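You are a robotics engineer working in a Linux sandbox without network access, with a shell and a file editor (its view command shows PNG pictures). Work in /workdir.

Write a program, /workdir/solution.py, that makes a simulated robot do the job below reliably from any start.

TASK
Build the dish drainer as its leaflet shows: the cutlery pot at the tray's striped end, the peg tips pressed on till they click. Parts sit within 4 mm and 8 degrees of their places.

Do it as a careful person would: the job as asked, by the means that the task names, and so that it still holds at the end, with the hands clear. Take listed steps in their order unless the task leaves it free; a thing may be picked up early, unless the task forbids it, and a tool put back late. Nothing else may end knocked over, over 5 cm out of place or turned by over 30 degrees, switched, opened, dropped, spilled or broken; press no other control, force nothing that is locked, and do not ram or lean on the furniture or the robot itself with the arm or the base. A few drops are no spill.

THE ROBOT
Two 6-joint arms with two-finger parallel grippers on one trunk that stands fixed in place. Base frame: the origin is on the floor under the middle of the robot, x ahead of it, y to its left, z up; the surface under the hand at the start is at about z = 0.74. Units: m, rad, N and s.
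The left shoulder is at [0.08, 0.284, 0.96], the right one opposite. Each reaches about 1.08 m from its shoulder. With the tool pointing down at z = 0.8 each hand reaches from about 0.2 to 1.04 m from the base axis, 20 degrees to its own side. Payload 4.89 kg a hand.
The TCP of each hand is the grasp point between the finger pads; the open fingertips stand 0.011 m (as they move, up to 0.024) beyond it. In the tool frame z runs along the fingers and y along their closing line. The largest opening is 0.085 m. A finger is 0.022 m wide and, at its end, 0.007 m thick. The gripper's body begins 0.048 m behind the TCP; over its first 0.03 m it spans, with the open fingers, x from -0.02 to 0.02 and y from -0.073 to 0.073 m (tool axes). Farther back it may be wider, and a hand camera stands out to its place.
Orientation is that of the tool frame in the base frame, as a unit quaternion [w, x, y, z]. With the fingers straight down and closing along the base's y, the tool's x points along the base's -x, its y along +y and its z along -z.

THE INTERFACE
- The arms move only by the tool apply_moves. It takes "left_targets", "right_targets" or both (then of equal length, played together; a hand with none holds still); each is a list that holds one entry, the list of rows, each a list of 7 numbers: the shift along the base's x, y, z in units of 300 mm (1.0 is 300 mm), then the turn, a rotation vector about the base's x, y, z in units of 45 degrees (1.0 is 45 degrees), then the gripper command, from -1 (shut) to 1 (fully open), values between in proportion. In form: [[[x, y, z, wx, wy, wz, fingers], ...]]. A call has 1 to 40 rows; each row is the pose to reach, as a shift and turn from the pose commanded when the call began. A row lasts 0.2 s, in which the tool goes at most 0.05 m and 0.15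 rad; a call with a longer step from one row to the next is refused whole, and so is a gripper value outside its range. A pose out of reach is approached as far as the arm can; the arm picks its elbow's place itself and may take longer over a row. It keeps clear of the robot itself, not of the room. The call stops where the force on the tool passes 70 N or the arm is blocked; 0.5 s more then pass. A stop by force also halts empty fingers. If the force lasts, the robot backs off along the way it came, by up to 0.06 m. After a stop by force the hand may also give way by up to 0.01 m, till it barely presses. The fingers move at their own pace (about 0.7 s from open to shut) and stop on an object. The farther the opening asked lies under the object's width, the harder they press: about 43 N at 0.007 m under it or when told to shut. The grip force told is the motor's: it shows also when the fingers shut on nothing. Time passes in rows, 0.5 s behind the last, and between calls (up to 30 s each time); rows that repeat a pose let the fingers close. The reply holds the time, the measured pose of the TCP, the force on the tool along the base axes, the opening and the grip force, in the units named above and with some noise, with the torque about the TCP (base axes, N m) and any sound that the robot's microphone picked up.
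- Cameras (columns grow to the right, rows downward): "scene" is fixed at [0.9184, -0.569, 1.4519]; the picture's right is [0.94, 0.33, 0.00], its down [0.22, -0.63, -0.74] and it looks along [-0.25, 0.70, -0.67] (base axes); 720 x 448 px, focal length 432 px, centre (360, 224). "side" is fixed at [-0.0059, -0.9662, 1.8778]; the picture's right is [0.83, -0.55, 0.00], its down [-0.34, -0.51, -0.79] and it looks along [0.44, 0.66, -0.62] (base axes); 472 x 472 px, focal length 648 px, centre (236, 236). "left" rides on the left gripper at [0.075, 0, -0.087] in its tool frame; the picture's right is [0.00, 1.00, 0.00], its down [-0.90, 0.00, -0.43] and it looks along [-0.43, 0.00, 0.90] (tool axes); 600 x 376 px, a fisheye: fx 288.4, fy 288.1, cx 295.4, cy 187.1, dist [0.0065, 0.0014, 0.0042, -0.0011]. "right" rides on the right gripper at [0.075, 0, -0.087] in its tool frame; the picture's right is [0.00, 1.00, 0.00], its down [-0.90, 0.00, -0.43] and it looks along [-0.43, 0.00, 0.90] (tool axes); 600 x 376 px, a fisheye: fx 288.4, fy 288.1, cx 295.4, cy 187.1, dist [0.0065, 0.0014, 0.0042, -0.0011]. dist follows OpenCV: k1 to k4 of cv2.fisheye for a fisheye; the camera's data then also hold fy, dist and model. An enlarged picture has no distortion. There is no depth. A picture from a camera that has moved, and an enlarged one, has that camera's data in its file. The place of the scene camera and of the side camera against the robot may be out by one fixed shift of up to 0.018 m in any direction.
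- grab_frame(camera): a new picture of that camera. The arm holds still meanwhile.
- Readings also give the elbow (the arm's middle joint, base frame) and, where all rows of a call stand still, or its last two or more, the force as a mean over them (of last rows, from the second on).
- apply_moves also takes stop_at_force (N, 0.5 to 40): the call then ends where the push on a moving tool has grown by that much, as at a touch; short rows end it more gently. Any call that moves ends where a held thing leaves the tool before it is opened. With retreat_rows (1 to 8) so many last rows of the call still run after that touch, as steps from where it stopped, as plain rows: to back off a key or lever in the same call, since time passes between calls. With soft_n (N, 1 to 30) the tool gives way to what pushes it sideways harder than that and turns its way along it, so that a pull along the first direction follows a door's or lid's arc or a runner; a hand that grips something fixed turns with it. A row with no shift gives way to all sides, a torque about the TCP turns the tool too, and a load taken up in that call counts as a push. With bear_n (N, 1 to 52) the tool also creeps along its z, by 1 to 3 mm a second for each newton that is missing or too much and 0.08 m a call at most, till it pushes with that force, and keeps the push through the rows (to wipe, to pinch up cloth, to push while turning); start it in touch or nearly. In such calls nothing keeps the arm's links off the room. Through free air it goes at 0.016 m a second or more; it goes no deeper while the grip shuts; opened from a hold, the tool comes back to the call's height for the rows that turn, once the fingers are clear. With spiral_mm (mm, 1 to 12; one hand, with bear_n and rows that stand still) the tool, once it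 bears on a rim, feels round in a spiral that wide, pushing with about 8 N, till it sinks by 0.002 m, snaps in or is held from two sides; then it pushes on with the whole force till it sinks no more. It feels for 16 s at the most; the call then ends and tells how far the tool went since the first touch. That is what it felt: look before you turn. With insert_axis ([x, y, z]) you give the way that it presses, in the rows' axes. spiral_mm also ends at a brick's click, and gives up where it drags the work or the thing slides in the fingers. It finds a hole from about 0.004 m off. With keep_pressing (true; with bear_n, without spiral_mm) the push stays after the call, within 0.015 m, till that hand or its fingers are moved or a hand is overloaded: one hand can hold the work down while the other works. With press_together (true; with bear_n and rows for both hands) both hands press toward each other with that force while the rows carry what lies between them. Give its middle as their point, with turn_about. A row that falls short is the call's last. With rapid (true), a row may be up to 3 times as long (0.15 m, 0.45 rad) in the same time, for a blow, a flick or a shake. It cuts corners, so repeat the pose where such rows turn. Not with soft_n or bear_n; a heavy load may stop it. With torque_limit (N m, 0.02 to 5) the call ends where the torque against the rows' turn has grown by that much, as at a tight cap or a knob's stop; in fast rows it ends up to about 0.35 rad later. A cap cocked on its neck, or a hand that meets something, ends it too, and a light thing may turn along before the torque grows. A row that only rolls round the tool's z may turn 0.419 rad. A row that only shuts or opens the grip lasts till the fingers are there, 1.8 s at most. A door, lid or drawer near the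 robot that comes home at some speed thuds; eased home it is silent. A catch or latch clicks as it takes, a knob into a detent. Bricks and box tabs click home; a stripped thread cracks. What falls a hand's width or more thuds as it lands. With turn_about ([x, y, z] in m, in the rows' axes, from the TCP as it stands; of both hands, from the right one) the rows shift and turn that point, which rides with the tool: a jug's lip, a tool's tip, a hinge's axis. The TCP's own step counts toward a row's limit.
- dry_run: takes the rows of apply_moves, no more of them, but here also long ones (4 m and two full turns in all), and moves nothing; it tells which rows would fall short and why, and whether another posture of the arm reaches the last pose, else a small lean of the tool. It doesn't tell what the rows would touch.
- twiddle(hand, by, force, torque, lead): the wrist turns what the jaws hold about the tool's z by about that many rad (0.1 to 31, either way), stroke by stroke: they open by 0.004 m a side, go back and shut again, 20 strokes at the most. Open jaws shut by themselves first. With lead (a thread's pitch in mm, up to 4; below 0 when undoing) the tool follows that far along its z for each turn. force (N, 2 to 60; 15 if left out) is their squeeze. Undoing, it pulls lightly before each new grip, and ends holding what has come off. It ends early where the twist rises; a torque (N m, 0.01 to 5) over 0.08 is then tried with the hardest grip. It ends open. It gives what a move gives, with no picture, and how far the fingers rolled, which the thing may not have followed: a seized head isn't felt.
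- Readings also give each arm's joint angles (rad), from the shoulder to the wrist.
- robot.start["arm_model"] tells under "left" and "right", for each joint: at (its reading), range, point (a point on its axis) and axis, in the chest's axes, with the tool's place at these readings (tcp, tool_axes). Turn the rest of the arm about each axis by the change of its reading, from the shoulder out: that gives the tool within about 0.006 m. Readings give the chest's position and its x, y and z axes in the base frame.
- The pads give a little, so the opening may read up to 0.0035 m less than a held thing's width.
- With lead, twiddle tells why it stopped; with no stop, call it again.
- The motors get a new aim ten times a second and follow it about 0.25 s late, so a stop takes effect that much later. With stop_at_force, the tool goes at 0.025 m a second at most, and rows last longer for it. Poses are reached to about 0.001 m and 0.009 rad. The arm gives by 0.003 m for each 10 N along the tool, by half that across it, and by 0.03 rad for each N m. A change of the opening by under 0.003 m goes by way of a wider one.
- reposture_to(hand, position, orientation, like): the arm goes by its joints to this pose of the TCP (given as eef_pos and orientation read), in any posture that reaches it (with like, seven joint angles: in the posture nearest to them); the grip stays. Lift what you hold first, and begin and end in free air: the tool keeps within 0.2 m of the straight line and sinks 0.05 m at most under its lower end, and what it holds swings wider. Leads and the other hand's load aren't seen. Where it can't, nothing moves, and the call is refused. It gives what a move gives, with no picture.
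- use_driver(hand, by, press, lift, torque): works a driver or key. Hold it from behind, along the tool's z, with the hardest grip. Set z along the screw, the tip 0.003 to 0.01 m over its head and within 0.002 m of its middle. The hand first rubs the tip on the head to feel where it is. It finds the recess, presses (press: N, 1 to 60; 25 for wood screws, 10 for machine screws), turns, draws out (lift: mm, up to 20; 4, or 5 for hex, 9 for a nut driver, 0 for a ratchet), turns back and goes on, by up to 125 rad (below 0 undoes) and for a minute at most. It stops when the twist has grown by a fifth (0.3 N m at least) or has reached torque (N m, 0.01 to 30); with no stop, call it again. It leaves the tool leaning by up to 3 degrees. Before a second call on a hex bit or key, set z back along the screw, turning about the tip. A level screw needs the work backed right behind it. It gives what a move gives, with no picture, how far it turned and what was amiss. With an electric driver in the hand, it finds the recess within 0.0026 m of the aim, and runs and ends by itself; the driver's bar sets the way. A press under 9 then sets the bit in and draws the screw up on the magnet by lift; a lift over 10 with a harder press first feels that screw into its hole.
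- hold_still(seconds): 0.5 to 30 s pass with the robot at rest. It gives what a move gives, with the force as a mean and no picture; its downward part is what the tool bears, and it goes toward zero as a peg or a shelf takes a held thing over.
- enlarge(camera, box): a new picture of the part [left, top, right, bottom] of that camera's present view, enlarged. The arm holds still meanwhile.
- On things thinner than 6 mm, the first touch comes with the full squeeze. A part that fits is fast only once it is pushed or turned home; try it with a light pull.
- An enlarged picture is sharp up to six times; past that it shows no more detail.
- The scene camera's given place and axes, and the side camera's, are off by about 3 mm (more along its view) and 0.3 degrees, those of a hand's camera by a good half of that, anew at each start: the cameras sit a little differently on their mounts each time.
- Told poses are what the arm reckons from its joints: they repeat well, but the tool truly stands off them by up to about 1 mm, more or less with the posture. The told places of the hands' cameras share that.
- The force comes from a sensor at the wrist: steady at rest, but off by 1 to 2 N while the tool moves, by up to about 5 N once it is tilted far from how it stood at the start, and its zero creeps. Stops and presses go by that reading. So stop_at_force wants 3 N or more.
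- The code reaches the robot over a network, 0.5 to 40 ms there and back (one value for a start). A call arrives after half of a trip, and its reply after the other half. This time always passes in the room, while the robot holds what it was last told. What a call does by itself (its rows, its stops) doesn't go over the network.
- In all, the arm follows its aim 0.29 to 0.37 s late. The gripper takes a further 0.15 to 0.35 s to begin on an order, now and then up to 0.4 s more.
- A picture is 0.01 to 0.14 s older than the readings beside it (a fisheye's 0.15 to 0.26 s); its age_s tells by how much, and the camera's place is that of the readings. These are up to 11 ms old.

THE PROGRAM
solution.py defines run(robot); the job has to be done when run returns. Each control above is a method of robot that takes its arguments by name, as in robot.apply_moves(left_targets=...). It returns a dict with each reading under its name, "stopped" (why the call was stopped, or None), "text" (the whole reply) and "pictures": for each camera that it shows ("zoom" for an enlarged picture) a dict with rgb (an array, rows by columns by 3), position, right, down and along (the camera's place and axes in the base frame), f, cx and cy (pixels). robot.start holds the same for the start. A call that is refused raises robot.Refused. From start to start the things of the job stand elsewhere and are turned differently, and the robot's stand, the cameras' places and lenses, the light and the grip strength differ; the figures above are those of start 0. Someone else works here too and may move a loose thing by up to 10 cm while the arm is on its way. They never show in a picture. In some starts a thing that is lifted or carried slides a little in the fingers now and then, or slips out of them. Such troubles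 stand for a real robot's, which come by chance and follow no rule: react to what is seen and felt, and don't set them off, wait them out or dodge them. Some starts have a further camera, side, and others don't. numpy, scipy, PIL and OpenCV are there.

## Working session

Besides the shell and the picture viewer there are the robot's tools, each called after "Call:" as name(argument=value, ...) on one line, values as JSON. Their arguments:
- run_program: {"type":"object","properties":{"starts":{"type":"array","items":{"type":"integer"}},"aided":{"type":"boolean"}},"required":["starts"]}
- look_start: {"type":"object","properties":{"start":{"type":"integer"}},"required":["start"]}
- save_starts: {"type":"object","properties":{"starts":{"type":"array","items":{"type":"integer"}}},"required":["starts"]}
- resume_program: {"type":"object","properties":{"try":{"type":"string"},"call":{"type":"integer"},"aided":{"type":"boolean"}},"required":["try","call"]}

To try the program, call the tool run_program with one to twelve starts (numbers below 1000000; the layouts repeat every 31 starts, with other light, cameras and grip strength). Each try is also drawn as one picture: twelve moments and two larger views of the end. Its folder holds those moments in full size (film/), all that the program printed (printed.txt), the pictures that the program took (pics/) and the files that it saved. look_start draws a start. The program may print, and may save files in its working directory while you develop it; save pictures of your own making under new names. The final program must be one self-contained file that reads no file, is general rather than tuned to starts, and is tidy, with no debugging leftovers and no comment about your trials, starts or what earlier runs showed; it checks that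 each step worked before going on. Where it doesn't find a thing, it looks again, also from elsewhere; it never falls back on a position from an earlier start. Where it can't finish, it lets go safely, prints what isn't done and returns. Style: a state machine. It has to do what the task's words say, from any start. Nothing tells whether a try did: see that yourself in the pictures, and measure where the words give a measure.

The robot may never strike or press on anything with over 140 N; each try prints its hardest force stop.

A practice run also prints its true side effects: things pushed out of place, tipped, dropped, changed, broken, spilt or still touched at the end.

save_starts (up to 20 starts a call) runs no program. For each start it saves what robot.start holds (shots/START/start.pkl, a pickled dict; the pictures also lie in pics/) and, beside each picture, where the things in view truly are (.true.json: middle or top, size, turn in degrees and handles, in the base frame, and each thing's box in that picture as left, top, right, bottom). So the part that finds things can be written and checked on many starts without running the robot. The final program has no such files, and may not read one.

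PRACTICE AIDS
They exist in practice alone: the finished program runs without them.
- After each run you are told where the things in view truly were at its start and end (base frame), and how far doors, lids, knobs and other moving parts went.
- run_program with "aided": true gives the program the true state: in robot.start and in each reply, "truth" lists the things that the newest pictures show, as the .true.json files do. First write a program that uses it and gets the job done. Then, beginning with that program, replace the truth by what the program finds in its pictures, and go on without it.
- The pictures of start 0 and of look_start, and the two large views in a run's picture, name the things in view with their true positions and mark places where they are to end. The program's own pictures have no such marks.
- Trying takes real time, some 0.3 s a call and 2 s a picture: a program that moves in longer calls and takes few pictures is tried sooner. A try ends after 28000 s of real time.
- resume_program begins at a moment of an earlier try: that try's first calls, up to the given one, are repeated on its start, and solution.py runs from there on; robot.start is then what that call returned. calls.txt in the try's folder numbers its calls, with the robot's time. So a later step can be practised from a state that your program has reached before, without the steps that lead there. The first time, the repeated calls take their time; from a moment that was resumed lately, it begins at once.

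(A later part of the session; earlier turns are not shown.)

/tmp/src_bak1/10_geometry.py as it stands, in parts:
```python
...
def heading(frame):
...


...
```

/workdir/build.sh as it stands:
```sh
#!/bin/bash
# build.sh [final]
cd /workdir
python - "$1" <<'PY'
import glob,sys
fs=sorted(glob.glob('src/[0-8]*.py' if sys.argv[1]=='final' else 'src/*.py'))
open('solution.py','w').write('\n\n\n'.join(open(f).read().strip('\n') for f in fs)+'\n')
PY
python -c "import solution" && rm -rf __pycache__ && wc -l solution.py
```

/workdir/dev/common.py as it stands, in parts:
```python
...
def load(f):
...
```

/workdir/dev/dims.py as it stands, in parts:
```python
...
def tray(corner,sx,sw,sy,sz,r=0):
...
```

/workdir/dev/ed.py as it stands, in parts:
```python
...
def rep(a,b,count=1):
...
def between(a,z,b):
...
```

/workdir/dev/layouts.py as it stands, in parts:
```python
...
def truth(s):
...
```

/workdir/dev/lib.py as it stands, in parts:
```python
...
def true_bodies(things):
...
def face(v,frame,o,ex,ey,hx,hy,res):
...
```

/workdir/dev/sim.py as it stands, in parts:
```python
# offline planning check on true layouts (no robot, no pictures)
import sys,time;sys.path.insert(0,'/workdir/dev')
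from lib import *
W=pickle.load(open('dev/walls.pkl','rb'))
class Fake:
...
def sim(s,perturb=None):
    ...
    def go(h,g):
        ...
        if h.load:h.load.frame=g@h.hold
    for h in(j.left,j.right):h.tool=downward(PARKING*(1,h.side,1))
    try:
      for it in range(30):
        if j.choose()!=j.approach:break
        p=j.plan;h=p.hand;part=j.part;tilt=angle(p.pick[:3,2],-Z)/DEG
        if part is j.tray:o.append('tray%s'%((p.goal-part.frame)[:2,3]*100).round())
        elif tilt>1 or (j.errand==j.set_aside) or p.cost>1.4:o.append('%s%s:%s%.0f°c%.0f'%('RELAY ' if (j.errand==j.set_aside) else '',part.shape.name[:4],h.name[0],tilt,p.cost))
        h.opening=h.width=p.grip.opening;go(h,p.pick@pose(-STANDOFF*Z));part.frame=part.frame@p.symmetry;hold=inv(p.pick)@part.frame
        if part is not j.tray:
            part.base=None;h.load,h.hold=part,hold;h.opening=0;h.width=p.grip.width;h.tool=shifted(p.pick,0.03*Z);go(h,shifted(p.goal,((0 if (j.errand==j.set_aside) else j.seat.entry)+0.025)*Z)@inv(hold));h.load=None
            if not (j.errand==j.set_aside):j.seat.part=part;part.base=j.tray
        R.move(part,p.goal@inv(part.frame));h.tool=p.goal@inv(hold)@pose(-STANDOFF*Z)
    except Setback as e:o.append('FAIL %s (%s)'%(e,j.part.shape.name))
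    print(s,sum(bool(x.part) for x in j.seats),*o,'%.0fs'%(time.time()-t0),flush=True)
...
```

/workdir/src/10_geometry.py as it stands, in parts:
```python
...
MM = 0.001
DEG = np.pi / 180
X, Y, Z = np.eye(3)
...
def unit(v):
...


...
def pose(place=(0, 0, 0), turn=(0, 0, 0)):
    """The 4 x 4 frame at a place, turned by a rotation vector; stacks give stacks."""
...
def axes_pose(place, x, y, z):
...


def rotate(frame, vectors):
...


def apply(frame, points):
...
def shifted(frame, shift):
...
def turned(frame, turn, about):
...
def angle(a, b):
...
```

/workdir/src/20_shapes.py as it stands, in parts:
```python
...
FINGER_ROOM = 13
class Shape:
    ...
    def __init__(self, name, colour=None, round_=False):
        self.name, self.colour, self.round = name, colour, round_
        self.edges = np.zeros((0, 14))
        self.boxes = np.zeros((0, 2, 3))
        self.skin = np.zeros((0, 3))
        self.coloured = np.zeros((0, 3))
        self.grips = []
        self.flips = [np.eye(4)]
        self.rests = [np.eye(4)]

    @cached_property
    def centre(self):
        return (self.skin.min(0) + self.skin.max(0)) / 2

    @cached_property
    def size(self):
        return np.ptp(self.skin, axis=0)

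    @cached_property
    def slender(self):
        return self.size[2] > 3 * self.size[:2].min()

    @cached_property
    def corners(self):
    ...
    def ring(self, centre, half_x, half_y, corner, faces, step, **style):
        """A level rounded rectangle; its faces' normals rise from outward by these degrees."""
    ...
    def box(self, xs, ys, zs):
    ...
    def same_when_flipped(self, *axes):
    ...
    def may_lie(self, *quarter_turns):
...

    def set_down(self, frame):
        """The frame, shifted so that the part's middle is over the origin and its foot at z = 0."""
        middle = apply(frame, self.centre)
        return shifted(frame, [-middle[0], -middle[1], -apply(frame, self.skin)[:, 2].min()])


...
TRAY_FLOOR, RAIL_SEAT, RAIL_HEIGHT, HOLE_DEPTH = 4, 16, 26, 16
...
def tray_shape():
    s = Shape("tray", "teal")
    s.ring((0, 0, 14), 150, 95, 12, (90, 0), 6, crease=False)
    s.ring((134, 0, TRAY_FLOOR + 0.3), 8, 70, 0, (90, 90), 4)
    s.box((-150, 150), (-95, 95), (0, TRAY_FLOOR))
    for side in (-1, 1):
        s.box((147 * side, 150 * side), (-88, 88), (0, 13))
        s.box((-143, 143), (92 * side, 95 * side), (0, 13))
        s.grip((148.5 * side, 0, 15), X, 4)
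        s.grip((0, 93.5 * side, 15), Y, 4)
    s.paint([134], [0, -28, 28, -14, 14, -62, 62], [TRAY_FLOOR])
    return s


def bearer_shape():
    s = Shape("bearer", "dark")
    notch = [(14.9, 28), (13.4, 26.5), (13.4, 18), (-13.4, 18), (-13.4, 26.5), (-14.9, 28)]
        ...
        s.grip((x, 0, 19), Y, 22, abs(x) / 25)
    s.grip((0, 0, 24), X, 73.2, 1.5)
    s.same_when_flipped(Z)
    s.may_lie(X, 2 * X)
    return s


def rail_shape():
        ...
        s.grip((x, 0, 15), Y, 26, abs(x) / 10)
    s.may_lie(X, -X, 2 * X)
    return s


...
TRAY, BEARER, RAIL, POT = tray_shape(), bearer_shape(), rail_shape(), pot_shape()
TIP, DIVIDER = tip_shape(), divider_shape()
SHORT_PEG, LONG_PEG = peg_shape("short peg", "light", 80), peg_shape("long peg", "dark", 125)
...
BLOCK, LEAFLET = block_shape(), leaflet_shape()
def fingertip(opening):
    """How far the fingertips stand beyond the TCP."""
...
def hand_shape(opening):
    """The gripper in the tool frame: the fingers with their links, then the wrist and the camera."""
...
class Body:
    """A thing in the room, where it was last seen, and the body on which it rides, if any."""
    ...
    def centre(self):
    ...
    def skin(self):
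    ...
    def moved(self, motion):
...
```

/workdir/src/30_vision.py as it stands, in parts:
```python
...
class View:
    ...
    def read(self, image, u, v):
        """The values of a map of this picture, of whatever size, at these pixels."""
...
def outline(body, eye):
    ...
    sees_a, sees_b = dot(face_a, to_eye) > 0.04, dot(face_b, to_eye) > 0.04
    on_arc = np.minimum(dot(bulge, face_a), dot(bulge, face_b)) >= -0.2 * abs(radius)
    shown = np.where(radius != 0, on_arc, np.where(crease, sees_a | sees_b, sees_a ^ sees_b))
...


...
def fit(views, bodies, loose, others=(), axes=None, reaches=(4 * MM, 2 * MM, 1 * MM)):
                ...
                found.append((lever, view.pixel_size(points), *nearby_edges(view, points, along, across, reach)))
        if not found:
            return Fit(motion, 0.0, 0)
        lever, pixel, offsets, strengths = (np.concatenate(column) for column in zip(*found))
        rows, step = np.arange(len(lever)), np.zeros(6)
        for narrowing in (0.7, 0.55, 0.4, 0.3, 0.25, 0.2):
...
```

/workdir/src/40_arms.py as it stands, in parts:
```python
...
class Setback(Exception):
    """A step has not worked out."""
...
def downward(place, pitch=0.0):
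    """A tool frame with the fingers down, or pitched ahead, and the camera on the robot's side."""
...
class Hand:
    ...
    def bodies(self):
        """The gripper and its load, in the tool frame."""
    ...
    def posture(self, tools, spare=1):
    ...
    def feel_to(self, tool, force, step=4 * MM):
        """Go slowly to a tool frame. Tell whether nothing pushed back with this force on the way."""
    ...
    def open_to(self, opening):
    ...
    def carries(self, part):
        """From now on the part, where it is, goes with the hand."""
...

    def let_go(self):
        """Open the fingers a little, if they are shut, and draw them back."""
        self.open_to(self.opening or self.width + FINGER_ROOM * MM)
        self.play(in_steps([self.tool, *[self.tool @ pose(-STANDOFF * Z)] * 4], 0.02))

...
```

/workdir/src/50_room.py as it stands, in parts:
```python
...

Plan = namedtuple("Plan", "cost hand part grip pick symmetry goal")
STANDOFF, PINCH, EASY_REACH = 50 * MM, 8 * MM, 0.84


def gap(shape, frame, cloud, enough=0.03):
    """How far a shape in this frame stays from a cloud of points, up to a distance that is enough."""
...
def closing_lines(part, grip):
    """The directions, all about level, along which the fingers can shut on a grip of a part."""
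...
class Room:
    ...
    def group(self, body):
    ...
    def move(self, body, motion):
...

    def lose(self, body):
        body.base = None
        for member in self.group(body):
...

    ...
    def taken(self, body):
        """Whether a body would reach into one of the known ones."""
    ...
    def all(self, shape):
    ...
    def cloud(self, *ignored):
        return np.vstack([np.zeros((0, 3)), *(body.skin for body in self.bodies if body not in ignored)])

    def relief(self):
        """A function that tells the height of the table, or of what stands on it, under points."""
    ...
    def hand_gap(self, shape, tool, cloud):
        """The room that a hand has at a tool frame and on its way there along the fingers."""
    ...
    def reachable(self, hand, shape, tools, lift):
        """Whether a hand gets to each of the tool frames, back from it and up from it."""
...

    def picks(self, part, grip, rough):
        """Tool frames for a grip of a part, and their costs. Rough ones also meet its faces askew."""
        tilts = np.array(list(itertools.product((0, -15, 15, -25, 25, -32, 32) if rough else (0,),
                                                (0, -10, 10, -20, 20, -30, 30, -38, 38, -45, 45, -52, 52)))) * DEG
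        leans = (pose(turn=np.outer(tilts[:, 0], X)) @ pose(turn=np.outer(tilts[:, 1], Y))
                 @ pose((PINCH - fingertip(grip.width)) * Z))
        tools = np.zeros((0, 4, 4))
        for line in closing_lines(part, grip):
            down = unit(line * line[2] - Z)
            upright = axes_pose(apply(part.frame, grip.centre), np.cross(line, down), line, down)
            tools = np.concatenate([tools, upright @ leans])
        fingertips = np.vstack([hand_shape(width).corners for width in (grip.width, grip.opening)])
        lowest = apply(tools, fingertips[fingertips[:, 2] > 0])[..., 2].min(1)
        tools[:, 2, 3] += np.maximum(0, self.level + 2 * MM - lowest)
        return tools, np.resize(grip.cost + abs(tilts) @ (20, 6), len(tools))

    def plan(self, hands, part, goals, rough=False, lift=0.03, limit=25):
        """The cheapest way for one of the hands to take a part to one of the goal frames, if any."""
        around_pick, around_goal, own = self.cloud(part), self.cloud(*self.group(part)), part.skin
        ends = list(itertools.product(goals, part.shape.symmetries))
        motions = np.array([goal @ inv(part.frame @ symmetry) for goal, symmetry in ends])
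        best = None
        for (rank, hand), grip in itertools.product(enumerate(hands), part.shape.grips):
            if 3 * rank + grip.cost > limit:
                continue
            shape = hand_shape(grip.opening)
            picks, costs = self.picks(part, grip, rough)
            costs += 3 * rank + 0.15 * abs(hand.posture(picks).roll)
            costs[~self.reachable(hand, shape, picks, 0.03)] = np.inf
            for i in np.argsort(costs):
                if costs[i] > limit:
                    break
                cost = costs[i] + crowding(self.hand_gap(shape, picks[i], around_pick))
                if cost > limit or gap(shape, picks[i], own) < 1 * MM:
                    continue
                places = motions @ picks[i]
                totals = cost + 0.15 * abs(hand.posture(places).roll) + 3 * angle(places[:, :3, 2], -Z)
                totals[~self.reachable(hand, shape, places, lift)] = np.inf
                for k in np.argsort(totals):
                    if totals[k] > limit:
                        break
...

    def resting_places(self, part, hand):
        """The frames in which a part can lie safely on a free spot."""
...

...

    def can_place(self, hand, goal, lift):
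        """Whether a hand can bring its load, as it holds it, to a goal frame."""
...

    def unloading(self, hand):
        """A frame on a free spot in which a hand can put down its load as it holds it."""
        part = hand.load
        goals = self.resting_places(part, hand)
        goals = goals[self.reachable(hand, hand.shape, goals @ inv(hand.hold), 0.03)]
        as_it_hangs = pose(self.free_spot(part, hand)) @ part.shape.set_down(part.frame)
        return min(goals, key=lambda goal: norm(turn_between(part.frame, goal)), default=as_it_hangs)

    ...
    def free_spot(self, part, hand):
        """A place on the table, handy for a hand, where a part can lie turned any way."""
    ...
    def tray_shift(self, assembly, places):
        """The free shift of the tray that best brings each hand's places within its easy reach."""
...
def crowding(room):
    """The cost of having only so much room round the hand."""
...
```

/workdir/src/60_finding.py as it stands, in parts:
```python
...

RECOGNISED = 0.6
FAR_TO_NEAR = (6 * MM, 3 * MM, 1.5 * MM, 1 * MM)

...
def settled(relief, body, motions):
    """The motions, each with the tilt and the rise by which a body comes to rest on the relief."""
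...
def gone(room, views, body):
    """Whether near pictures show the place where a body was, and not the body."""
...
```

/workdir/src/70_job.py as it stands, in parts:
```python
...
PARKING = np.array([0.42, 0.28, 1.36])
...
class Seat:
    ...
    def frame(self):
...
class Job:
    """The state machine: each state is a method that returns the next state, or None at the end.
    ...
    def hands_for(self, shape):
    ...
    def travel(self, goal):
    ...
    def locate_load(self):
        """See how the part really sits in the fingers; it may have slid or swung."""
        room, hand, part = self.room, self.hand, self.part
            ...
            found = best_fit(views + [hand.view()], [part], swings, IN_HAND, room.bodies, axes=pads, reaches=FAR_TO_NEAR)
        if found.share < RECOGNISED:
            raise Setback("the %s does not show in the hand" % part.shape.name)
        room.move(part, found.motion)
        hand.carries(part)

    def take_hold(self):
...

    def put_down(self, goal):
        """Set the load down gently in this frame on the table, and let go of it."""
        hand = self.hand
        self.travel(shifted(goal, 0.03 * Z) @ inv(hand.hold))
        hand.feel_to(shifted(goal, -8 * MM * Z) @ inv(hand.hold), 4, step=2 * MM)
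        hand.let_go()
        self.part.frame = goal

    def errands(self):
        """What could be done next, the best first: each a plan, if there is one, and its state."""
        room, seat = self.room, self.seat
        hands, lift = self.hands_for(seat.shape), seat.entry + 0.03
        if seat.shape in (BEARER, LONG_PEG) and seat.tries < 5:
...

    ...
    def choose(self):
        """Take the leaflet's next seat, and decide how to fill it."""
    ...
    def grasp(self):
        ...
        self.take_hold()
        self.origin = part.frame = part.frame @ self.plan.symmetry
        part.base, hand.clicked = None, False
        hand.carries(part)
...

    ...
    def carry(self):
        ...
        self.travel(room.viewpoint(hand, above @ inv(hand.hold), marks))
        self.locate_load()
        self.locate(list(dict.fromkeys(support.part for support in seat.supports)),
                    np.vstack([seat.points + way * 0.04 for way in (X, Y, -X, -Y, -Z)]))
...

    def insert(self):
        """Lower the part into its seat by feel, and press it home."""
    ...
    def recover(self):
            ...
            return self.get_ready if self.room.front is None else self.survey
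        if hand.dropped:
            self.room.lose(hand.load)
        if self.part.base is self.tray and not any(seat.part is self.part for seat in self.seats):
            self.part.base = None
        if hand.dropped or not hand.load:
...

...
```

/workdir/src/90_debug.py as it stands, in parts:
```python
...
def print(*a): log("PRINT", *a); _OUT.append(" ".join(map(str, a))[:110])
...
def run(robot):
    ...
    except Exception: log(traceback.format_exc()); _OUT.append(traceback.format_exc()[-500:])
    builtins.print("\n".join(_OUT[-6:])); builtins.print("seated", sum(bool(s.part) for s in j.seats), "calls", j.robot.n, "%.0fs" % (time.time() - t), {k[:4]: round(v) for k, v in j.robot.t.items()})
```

```bash
cd /workdir && cat > /tmp/e4.py <<'EOF'
import sys;sys.path.insert(0,'/workdir/dev')
from ed import *
# tray silhouette
rep('''    s.ring((0, 0, 14), 150, 95, 12, (90, 0), 6, crease=False)
''','''    s.ring((0, 0, 12.5), 148.5, 93.5, 10.5, (90, 0), 6, radius=1.5)
    s.ring((0, 0, 6), 144, 89, 6, (0, -90), 6, radius=6)
''')
rep("s.box((-150, 150), (-95, 95), (0, TRAY_FLOOR))","s.box((-144, 144), (-89, 89), (0, TRAY_FLOOR))")
rep("(-88, 88), (0, 13))","(-85, 85), (5, 13))");rep("s.box((-143, 143), (92 * side, 95 * side), (0, 13))","s.box((-140, 140), (92 * side, 95 * side), (5, 13))")
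rep(">= -0.2 * abs(radius)",">= -0.05 * abs(radius)")
# tumbling
rep('''        self.rests = [np.eye(4)]
''','''        self.rests = [np.eye(4)]
        self.brinks = []
''')
rep('''    def set_down(self, frame):''','''    def rolls_over(self, *degrees):
        """Set on an edge at these angles from upright, the part falls onto its next face."""
        self.brinks = [pose(turn=side * roll * DEG * X) for roll in degrees for side in (-1, 1)]

    def fallen(self, frame):
        """The frame in which the part comes to lie when it is let go on its lowest edge."""
        up = max((rotate(frame @ like, rest[2, :3]) for rest in self.rests for like in self.symmetries), key=Z.dot)
        corners = apply(frame, self.corners)
        return turned(frame, unit(np.cross(up, Z)) * angle(up, Z), corners[corners[:, 2].argmin()])

    def set_down(self, frame):''')
rep('''    s.same_when_flipped(Z)
    s.may_lie(X, 2 * X)
''','''    s.grip((0, 0, 1), Y, 22, 3)
    for side in (-1, 1):
        s.grip((0, 10 * side, 14), Z, 28, 3)
    s.same_when_flipped(Z)
    s.may_lie(X, 2 * X)
    s.rolls_over(135)
''')
rep('''    s.may_lie(X, -X, 2 * X)
''','''    s.grip((0, 0, 0), Y, 26, 3)
    for side in (-1, 1):
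        s.grip((0, 13 * side, 13), Z, 26, 3)
    s.may_lie(X, -X, 2 * X)
    s.rolls_over(36, 126)
''')
# plan with hold
rep('"cost hand part grip pick symmetry goal"','"cost hand part grip pick hold goal"')
between("    def picks(self","    def resting_places",'''    def picks(self, part, grip, rough):
        """Tool frames for a grip of a part, how each then holds it, and their costs.

        Rough ones also meet the part's faces askew; it squares itself as the fingers shut.
        """
        skews, pitches = np.array(list(itertools.product(SKEWS if rough else [0], PITCHES))).T * DEG
        leans = pose(turn=np.outer(pitches, Y)) @ pose((PINCH - fingertip(grip.width)) * Z)
        tools = squared = np.zeros((0, 4, 4))
        for line in closing_lines(part, grip):
            down = unit(line * line[2] - Z)
            upright = axes_pose(apply(part.frame, grip.centre), np.cross(line, down), line, down)
            tools = np.concatenate([tools, upright @ pose(turn=np.outer(skews, X)) @ leans])
            squared = np.concatenate([squared, upright @ leans])
        fingertips = np.vstack([hand_shape(width).corners for width in (grip.width, grip.opening)])
        lowest = apply(tools, fingertips[fingertips[:, 2] > 0])[..., 2].min(1)
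        for frames in (tools, squared):
            frames[:, 2, 3] += np.maximum(0, self.level + 1.5 * MM - lowest)
        costs = grip.cost + 20 * abs(skews) + 6 * abs(pitches)
        return tools, inv(squared) @ part.frame, np.resize(costs, len(tools))

    def plan(self, hands, part, goals, rough=False, lift=0.03, limit=25):
        """The cheapest way for one of the hands to take a part to one of the goal frames, if any."""
        around_pick, around_goal, own = self.cloud(part), self.cloud(*self.group(part)), part.skin
        goals, likes = (np.array(column) for column in zip(*itertools.product(goals, part.shape.symmetries)))
        ends, best = goals @ inv(likes), None
        for (rank, hand), grip in itertools.product(enumerate(hands), part.shape.grips):
            if 3 * rank + grip.cost > limit:
                continue
            shape = hand_shape(grip.opening)
            picks, holds, costs = self.picks(part, grip, rough)
            costs += 3 * rank + 0.15 * abs(hand.posture(picks).roll)
            costs[~self.reachable(hand, shape, picks, 0.03)] = np.inf
            for i in np.argsort(costs):
                if costs[i] > limit:
                    break
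                cost = costs[i] + crowding(self.hand_gap(shape, picks[i], around_pick))
                if cost > limit or gap(shape, picks[i], own) < 1 * MM:
                    continue
                places = ends @ inv(holds[i])
                totals = cost + 0.15 * abs(hand.posture(places).roll) + 3 * angle(places[:, :3, 2], -Z)
                totals[~self.reachable(hand, hand_shape(grip.width), places, lift)] = np.inf
                for k in np.argsort(totals):
                    if totals[k] > limit:
                        break
                    total = totals[k] + crowding(self.hand_gap(shape, places[k], around_goal))
                    if total < limit:
                        best = Plan(total, hand, part, grip, picks[i], holds[i] @ likes[k], goals[k])
                        limit = total - 0.1
        return best

''')
rep('''STANDOFF, PINCH, EASY_REACH = 50 * MM, 8 * MM, 0.84
''','''STANDOFF, PINCH, EASY_REACH = 50 * MM, 8 * MM, 0.84
SKEWS = (0, -15, 15, -25, 25, -32, 32)
PITCHES = (0, -10, 10, -20, 20, -30, 30, -38, 38, -45, 45, -52, 52)
''')
between("    def resting_places","    def can_place",'''    def on_free_spot(self, part, hand, rests):
        """The frames in which a part lies on a free spot, in one of these ways and at any heading."""
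        turns = pose(self.free_spot(part, hand), np.outer(np.arange(12) * 30 * DEG, Z))
        return np.concatenate([turns @ part.shape.set_down(rest) for rest in rests])

    def relay(self, hands, part, seat):
        """A plan to lay a part down so that it can go to its seat from there."""
        now, handy = part.frame, []
        for part.frame in self.on_free_spot(part, hands[0], part.shape.safe_rests[:1]):
            if self.plan(hands, part, [seat.frame], lift=seat.entry + 0.03, limit=11 if part.shape.slender else 4):
                handy.append(part.frame)
        part.frame = now
        return self.plan(hands, part, handy, rough=True) if handy else None

    def turn_over(self, hands, part):
        """A plan to lay a part down in the open, as nearly upright as it can be in one go."""
        rests = sorted(part.shape.safe_rests + part.shape.brinks, key=lambda rest: -rest[2, 2])
        plans = (self.plan(hands, part, self.on_free_spot(part, hands[0], [rest]), rough=True) for rest in rests)
        return next(filter(None, plans), None)

''')
rep("        goals = self.resting_places(part, hand)\n","        goals = self.on_free_spot(part, hand, part.shape.safe_rests)\n")
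rep("as_it_hangs = pose(self.free_spot(part, hand)) @ part.shape.set_down(part.frame)","as_it_hangs = self.on_free_spot(part, hand, [part.frame])[0]")
rep('''    @cached_property
    def corners(self):''','''    @cached_property
    def safe_rests(self):
        return self.rests[1:] if self.slender else self.rests

    @cached_property
    def corners(self):''')
rep("*(body.skin for body in self.bodies if body not in ignored)","*(body.skin for body in self.bodies + self.lost if body not in ignored)")
# job
rep('''        self.origin = part.frame = part.frame @ self.plan.symmetry
''','''        self.origin, part.frame = part.frame, hand.tool @ self.plan.hold
''')
rep('''            if not found:
                self.lose(group[0])
            room.move(group[0], found.motion)
''','''            if found:
                room.move(group[0], found.motion)
            elif group[0] in (base, self.part) or gone(room, views, group[0]):
                self.lose(group[0])
''')
rep('''        """See how the part really sits in the fingers; it may have slid or swung."""''','''        """See how the part sits in the fingers, where it may have slid or swung. Tell whether it shows."""''')
rep('''        if found.share < RECOGNISED:
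            raise Setback("the %s does not show in the hand" % part.shape.name)
        room.move(part, found.motion)
        hand.carries(part)
''','''        if found.share > RECOGNISED:
            room.move(part, found.motion)
            hand.carries(part)
        return found.share > RECOGNISED
''')
rep('''        self.locate_load()
''','''        if not self.locate_load():
            raise Setback("the %s does not show in the hand" % seat.shape.name)
''')
between("    def put_down(self","    def errands",'''    def put_down(self, goal):
        """Set the load down gently on the table, in this frame if its hold allows, and let go of it."""
        room, hand, part = self.room, self.hand, self.part
        self.travel(shifted(goal, 0.04 * Z) @ inv(hand.hold))
        if self.locate_load() and not room.can_place(hand, goal, 0.03):
            goal = room.unloading(hand)
        self.travel(shifted(goal, 0.025 * Z) @ inv(hand.hold))
        hand.feel_to(shifted(goal, -8 * MM * Z) @ inv(hand.hold), 4, step=2 * MM)
        part.frame = part.shape.fallen(goal)
        hand.let_go(5 if abs(hand.tool[2, 1]) > 0.6 else FINGER_ROOM)

''')
rep('''    def let_go(self):
        """Open the fingers a little, if they are shut, and draw them back."""
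        self.open_to(self.opening or self.width + FINGER_ROOM * MM)''','''    def let_go(self, room=FINGER_ROOM):
        """Open the fingers by so many mm, if they are shut, and draw them back."""
        self.open_to(self.opening or self.width + room * MM)''')
rep('''        if hand.dropped:
            self.room.lose(hand.load)
''','''        if hand.dropped:
            self.room.lose(hand.load)
            self.room.move(hand.load, pose((self.room.level - hand.load.skin[:, 2].min()) * Z))
''')
rep("        if found.share < RECOGNISED:\n            return self.confirm","        if found.share < CERTAIN:\n            return self.confirm")
rep("RECOGNISED = 0.6\n","RECOGNISED, CERTAIN = 0.6, 0.71\n")
EOF
python /tmp/e4.py; ./build.sh
python - <<'EOF'
t=open('/workdir/dev/sim.py').read()
t=t.replace("part.frame=part.frame@p.symmetry;hold=inv(p.pick)@part.frame","hold=p.hold")
t=t.replace("R.move(part,p.goal@inv(part.frame))","R.move(part,(part.shape.fallen(p.goal) if j.errand==j.set_aside else p.goal)@inv(part.frame))")
open('/workdir/dev/sim.py','w').write(t)
EOF
cat > dev/drops.py <<'EOF'
# offline: planning coverage for parts that have fallen.  drops.py SEAT_INDEX N [seed]
import sys,time;sys.path.insert(0,'/workdir/dev')
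from lib import *
from sim import Fake,W
def setup(s,k):
    st=pickle.load(open(f'shots/{s}/start.pkl','rb'));j=Job(Fake(st));R=j.room;B=true_bodies(truth(s));R.lost=[]
    blk=[b for b in B if b.shape is BLOCK][0]
    for b in B:
        if b.shape is TRAY:j.tray.frame=b.frame;b=j.tray
        if b.shape in(SHORT_PEG,LONG_PEG,DIVIDER):b.base=blk
        R.bodies.append(b)
    tip=R.all(TIP)[0];R.bodies.append(Body(TIP,shifted(tip.frame,(-0.05,-0.05,0))))
    R.wall,R.front,L=W[s]
    if s in(1,13):R.front={1:0.22,13:0.3}[s]
    if s in(1,6,20,23,28):L=pose((R.front+0.62,0.1,0.74))
    if s==8:R.front=0.33
    R.bodies.append(Body(LEAFLET,L))
    for h in(j.left,j.right):h.tool=downward(PARKING*(1,h.side,1))
    for i,seat in enumerate(j.seats[:k+1]):
        if i in(0,4):
            sh=R.tray_shift(R.group(j.tray),[(j.hands_for(e.shape)[0],e.frame[:3,3]) for e in j.empty_seats])
            if sh is not None:R.move(j.tray,pose(sh))
        p=min((p for p in R.all(seat.shape) if p.base is not j.tray),key=lambda p:norm(p.centre[:2]-(0.3,0)))
        if i<k:p.frame=seat.frame;p.base=j.tray;seat.part=p
    j.seat=seat;j.part=p;seat.tries=5
    return j
def drop(j,rng):
    R=j.room;p=j.part;R.bodies.remove(p);a=p.centre;b=j.seat.frame[:3,3]
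    while 1:
        at=a+rng.random()**1.5*(b-a)+rng.normal(size=3)*0.035;at[2]=R.level;ri=rng.integers(int(p.shape.slender),len(p.shape.rests))
        body=Body(p.shape,p.shape.set_down(p.shape.rests[ri]));m=settled(R.relief(),body,pose(at,rng.random()*2*np.pi*Z)[None])[0];n=body.moved(m)
        if n.skin[:,2].min()<R.level+0.05 and n.skin[:,1].max()<R.wall and not R.taken(n) and (m[2,2]>0.999 or p.shape not in(TIP,POT)):break
    p.frame=n.frame;p.base=None;R.bodies.append(p)
    return 'rest%d z%.0f tilt%.0f%s'%(ri,(n.skin[:,2].min()-R.level)/MM,angle(m[:3,2],Z)/DEG,' intray' if (abs(apply(inv(j.tray.frame),n.centre)[:2])<(.15,.095)).all() else '')
def play(j):
    R=j.room;o=[];part=j.part;seat=j.seat
    for it in range(6):
        try:r=j.choose()
        except Setback as e:r=None
        if r!=j.approach or j.part is not part:return False,o+['NOPLAN']
        p=j.plan;o.append('%s:%s c%.0f'%(j.errand.__name__[:5],p.hand.name[0],p.cost))
        if j.errand==j.carry:return True,o
        part.frame=part.shape.fallen(p.goal) if j.errand==j.set_aside else p.goal
    return False,o+['LOOP']
if __name__=='__main__':
  for k in eval(sys.argv[1]):
    good=0;N=int(sys.argv[2]);t0=time.time()
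    for n in range(N):
        rng=np.random.default_rng(1000*k+n);s=int(rng.integers(31));j=setup(s,k);d=drop(j,rng);ok,o=play(j);good+=ok
        if not ok or len(sys.argv)>3:print(' ',k,n,'L%d'%s,d,*o,flush=True)
    print(j.part.shape.name,good,'/',N,'%.0fs'%(time.time()-t0),flush=True)
EOF
export OMP_NUM_THREADS=1; (timeout 560 python dev/drops.py "[1,3,7]" 16 > /tmp/s0.txt 2>&1 & timeout 560 python dev/drops.py "[6,9,5,12]" 16 > /tmp/s1.txt 2>&1; wait); cat /tmp/s0.txt /tmp/s1.txt | cut -c1-150
```

```text
1793 solution.py
  1 1 L28 rest2 z26 tilt0 set_a:l c5 set_a:l c5 set_a:l c5 set_a:l c5 set_a:l c5 set_a:l c5 LOOP
  1 8 L11 rest2 z2 tilt10 set_a:l c6 set_a:l c3 set_a:l c3 set_a:l c3 set_a:l c3 set_a:l c3 LOOP
bearer 14 / 16 105s
rail 16 / 16 187s
  7 0 L23 rest1 z4 tilt0 intray NOPLAN
  7 1 L29 rest2 z0 tilt0 set_a:r c0 set_a:r c0 set_a:r c0 set_a:r c0 set_a:r c0 set_a:r c0 LOOP
  6 0 L23 rest3 z42 tilt0 intray NOPLAN
  6 2 L18 rest1 z0 tilt0 NOPLAN
  6 3 L10 rest3 z0 tilt0 NOPLAN
  6 4 L28 rest3 z0 tilt0 NOPLAN
  6 5 L6 rest4 z0 tilt0 NOPLAN
  6 7 L7 rest5 z0 tilt0 NOPLAN
  6 8 L6 rest3 z0 tilt0 NOPLAN
  6 11 L15 rest1 z0 tilt0 NOPLAN
  6 13 L15 rest5 z42 tilt0 intray NOPLAN
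  6 15 L1 rest4 z0 tilt0 NOPLAN
pot 6 / 16 139s
  9 0 L20 rest1 z-1 tilt19 set_a:r c9 set_a:r c3 set_a:r c3 set_a:r c3 set_a:r c3 set_a:r c3 LOOP
  9 2 L16 rest1 z22 tilt0 NOPLAN
  9 4 L24 rest1 z-2 tilt19 set_a:r c9 set_a:r c3 set_a:r c3 set_a:r c3 set_a:r c3 set_a:r c3 LOOP
  9 5 L19 rest1 z0 tilt0 set_a:r c4 set_a:r c3 set_a:r c3 set_a:r c3 set_a:r c3 set_a:r c3 LOOP
  9 6 L11 rest1 z22 tilt0 NOPLAN
  9 7 L26 rest1 z-3 tilt33 set_a:r c10 set_a:r c3 set_a:r c3 set_a:r c3 set_a:r c3 set_a:r c3 LOOP
  9 9 L25 rest1 z9 tilt26 NOPLAN
  9 10 L6 rest1 z22 tilt0 NOPLAN
  9 11 L14 rest1 z22 tilt0 NOPLAN
  9 13 L8 rest1 z13 tilt0 intray NOPLAN
  9 15 L10 rest1 z22 tilt0 NOPLAN
divider 5 / 16 235s
  5 1 L3 rest1 z32 tilt7 intray NOPLAN
  5 7 L16 rest1 z3 tilt15 NOPLAN
  5 8 L22 rest1 z22 tilt0 NOPLAN
  5 9 L12 rest1 z22 tilt0 NOPLAN
  5 10 L7 rest1 z0 tilt0 NOPLAN
  5 11 L2 rest1 z22 tilt0 NOPLAN
  5 13 L8 rest1 z42 tilt0 intray NOPLAN
long peg 9 / 16 117s
```

```bash
cd /workdir && cat > /tmp/e5.py <<'EOF'
import sys;sys.path.insert(0,'/workdir/dev')
from ed import *
rep('''    s.grip((0, 0, 24), X, 73.2, 1.5)
''','''    for z, cost in ((27.5, 1.5), (30.5, 1.7), (32, 2)):
        s.grip((0, 0, z), X, 73.2, cost)
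''')
rep("            shape = hand_shape(grip.opening)\n","            shape, shutting = hand_shape(grip.opening), hand_shape(grip.width + 3 * MM)\n")
rep('''                if cost > limit or gap(shape, picks[i], own) < 1 * MM:
''','''                if cost > limit or min(gap(shape, picks[i], part.skin), gap(shutting, inv(holds[i]), bulk)) < 0.5 * MM:
''')
rep("around_pick, around_goal, own = self.cloud(part), self.cloud(*self.group(part)), part.skin","around_pick, around_goal = self.cloud(part), self.cloud(*self.group(part))\n        bulk = part.shape.skin * (Z if part.shape.round else 1)")
rep("self.reachable(hand, hand_shape(grip.width), places, lift)","self.reachable(hand, shutting, places, lift)")
rep('''        """The frames in which a part lies on a free spot, in one of these ways and at any heading."""
        turns = pose(self.free_spot(part, hand), np''','''        """The frames in which a part is just over a free spot, in one of these ways and at any heading."""
        turns = pose(self.free_spot(part, hand) + 4 * MM * Z, np''')
rep('''    def lose(self, body):
        body.base = None''','''    def lower_to_table(self, body):
        self.move(body, pose((self.level - body.skin[:, 2].min()) * Z))

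    def lose(self, body):
        body.base = None''')
rep("self.room.move(hand.load, pose((self.room.level - hand.load.skin[:, 2].min()) * Z))","self.room.lower_to_table(hand.load)")
rep('''        part.frame = part.shape.fallen(goal)
        hand.let_go(5 if abs(hand.tool[2, 1]) > 0.6 else FINGER_ROOM)
''','''        hand.let_go(5 if abs(hand.tool[2, 1]) > 0.6 else FINGER_ROOM)
        part.frame = part.shape.fallen(goal)
        room.lower_to_table(part)
''')
rep("shifted(goal, -8 * MM * Z) @ inv(hand.hold), 4,","shifted(goal, -0.012 * Z) @ inv(hand.hold), 4,")
rep("shifted(goal, 0.025 * Z) @ inv(hand.hold))","shifted(goal, 0.02 * Z) @ inv(hand.hold))")
rep("shifted(goal, 0.04 * Z) @ inv(hand.hold))","shifted(goal, 0.03 * Z) @ inv(hand.hold))")
rep('_OUT[-6:]','[o[11:80] if o.startswith("Setback") else o[:50] for o in dict.fromkeys(_OUT) if "is built" not in o][:7]')
EOF
python /tmp/e5.py; ./build.sh
export OMP_NUM_THREADS=1; (timeout 500 python dev/drops.py "[1,7]" 10 > /tmp/s0.txt 2>&1 & python dev/sim.py "range(31)" > /tmp/s1.txt 2>&1; wait); cat /tmp/s0.txt | cut -c1-150; grep -v " 16 " /tmp/s1.txt; grep -c RELAY /tmp/s1.txt
```

```text
1799 solution.py
  1 1 L28 rest2 z26 tilt0 set_a:l c5 set_a:l c5 set_a:l c5 set_a:l c5 set_a:l c5 set_a:l c5 LOOP
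bearer 9 / 10 54s
  7 0 L23 rest1 z4 tilt0 intray NOPLAN
  7 8 L29 rest2 z4 tilt0 intray NOPLAN
tip 8 / 10 335s
6
```

```bash
cd /workdir && ls && cat build.sh && wc -l src/*.py && ./build.sh && python -c "import ast;ast.parse(open('solution.py').read())" && echo ok
```

```text
build.sh
dev
log.txt
pics
runs
shots
solution.py
src
start0
view
#!/bin/bash
# build.sh [final]
cd /workdir
python - "$1" <<'PY'
import glob,sys
fs=sorted(glob.glob('src/[0-8]*.py' if sys.argv[1]=='final' else 'src/*.py'))
open('solution.py','w').write('\n\n\n'.join(open(f).read().strip('\n') for f in fs)+'\n')
PY
python -c "import solution" && rm -rf __pycache__ && wc -l solution.py
  105 src/10_geometry.py
  348 src/20_shapes.py
  230 src/30_vision.py
  185 src/40_arms.py
  278 src/50_room.py
  106 src/60_finding.py
  456 src/70_job.py
   77 src/90_debug.py
 1785 total
1799 solution.py
ok
```

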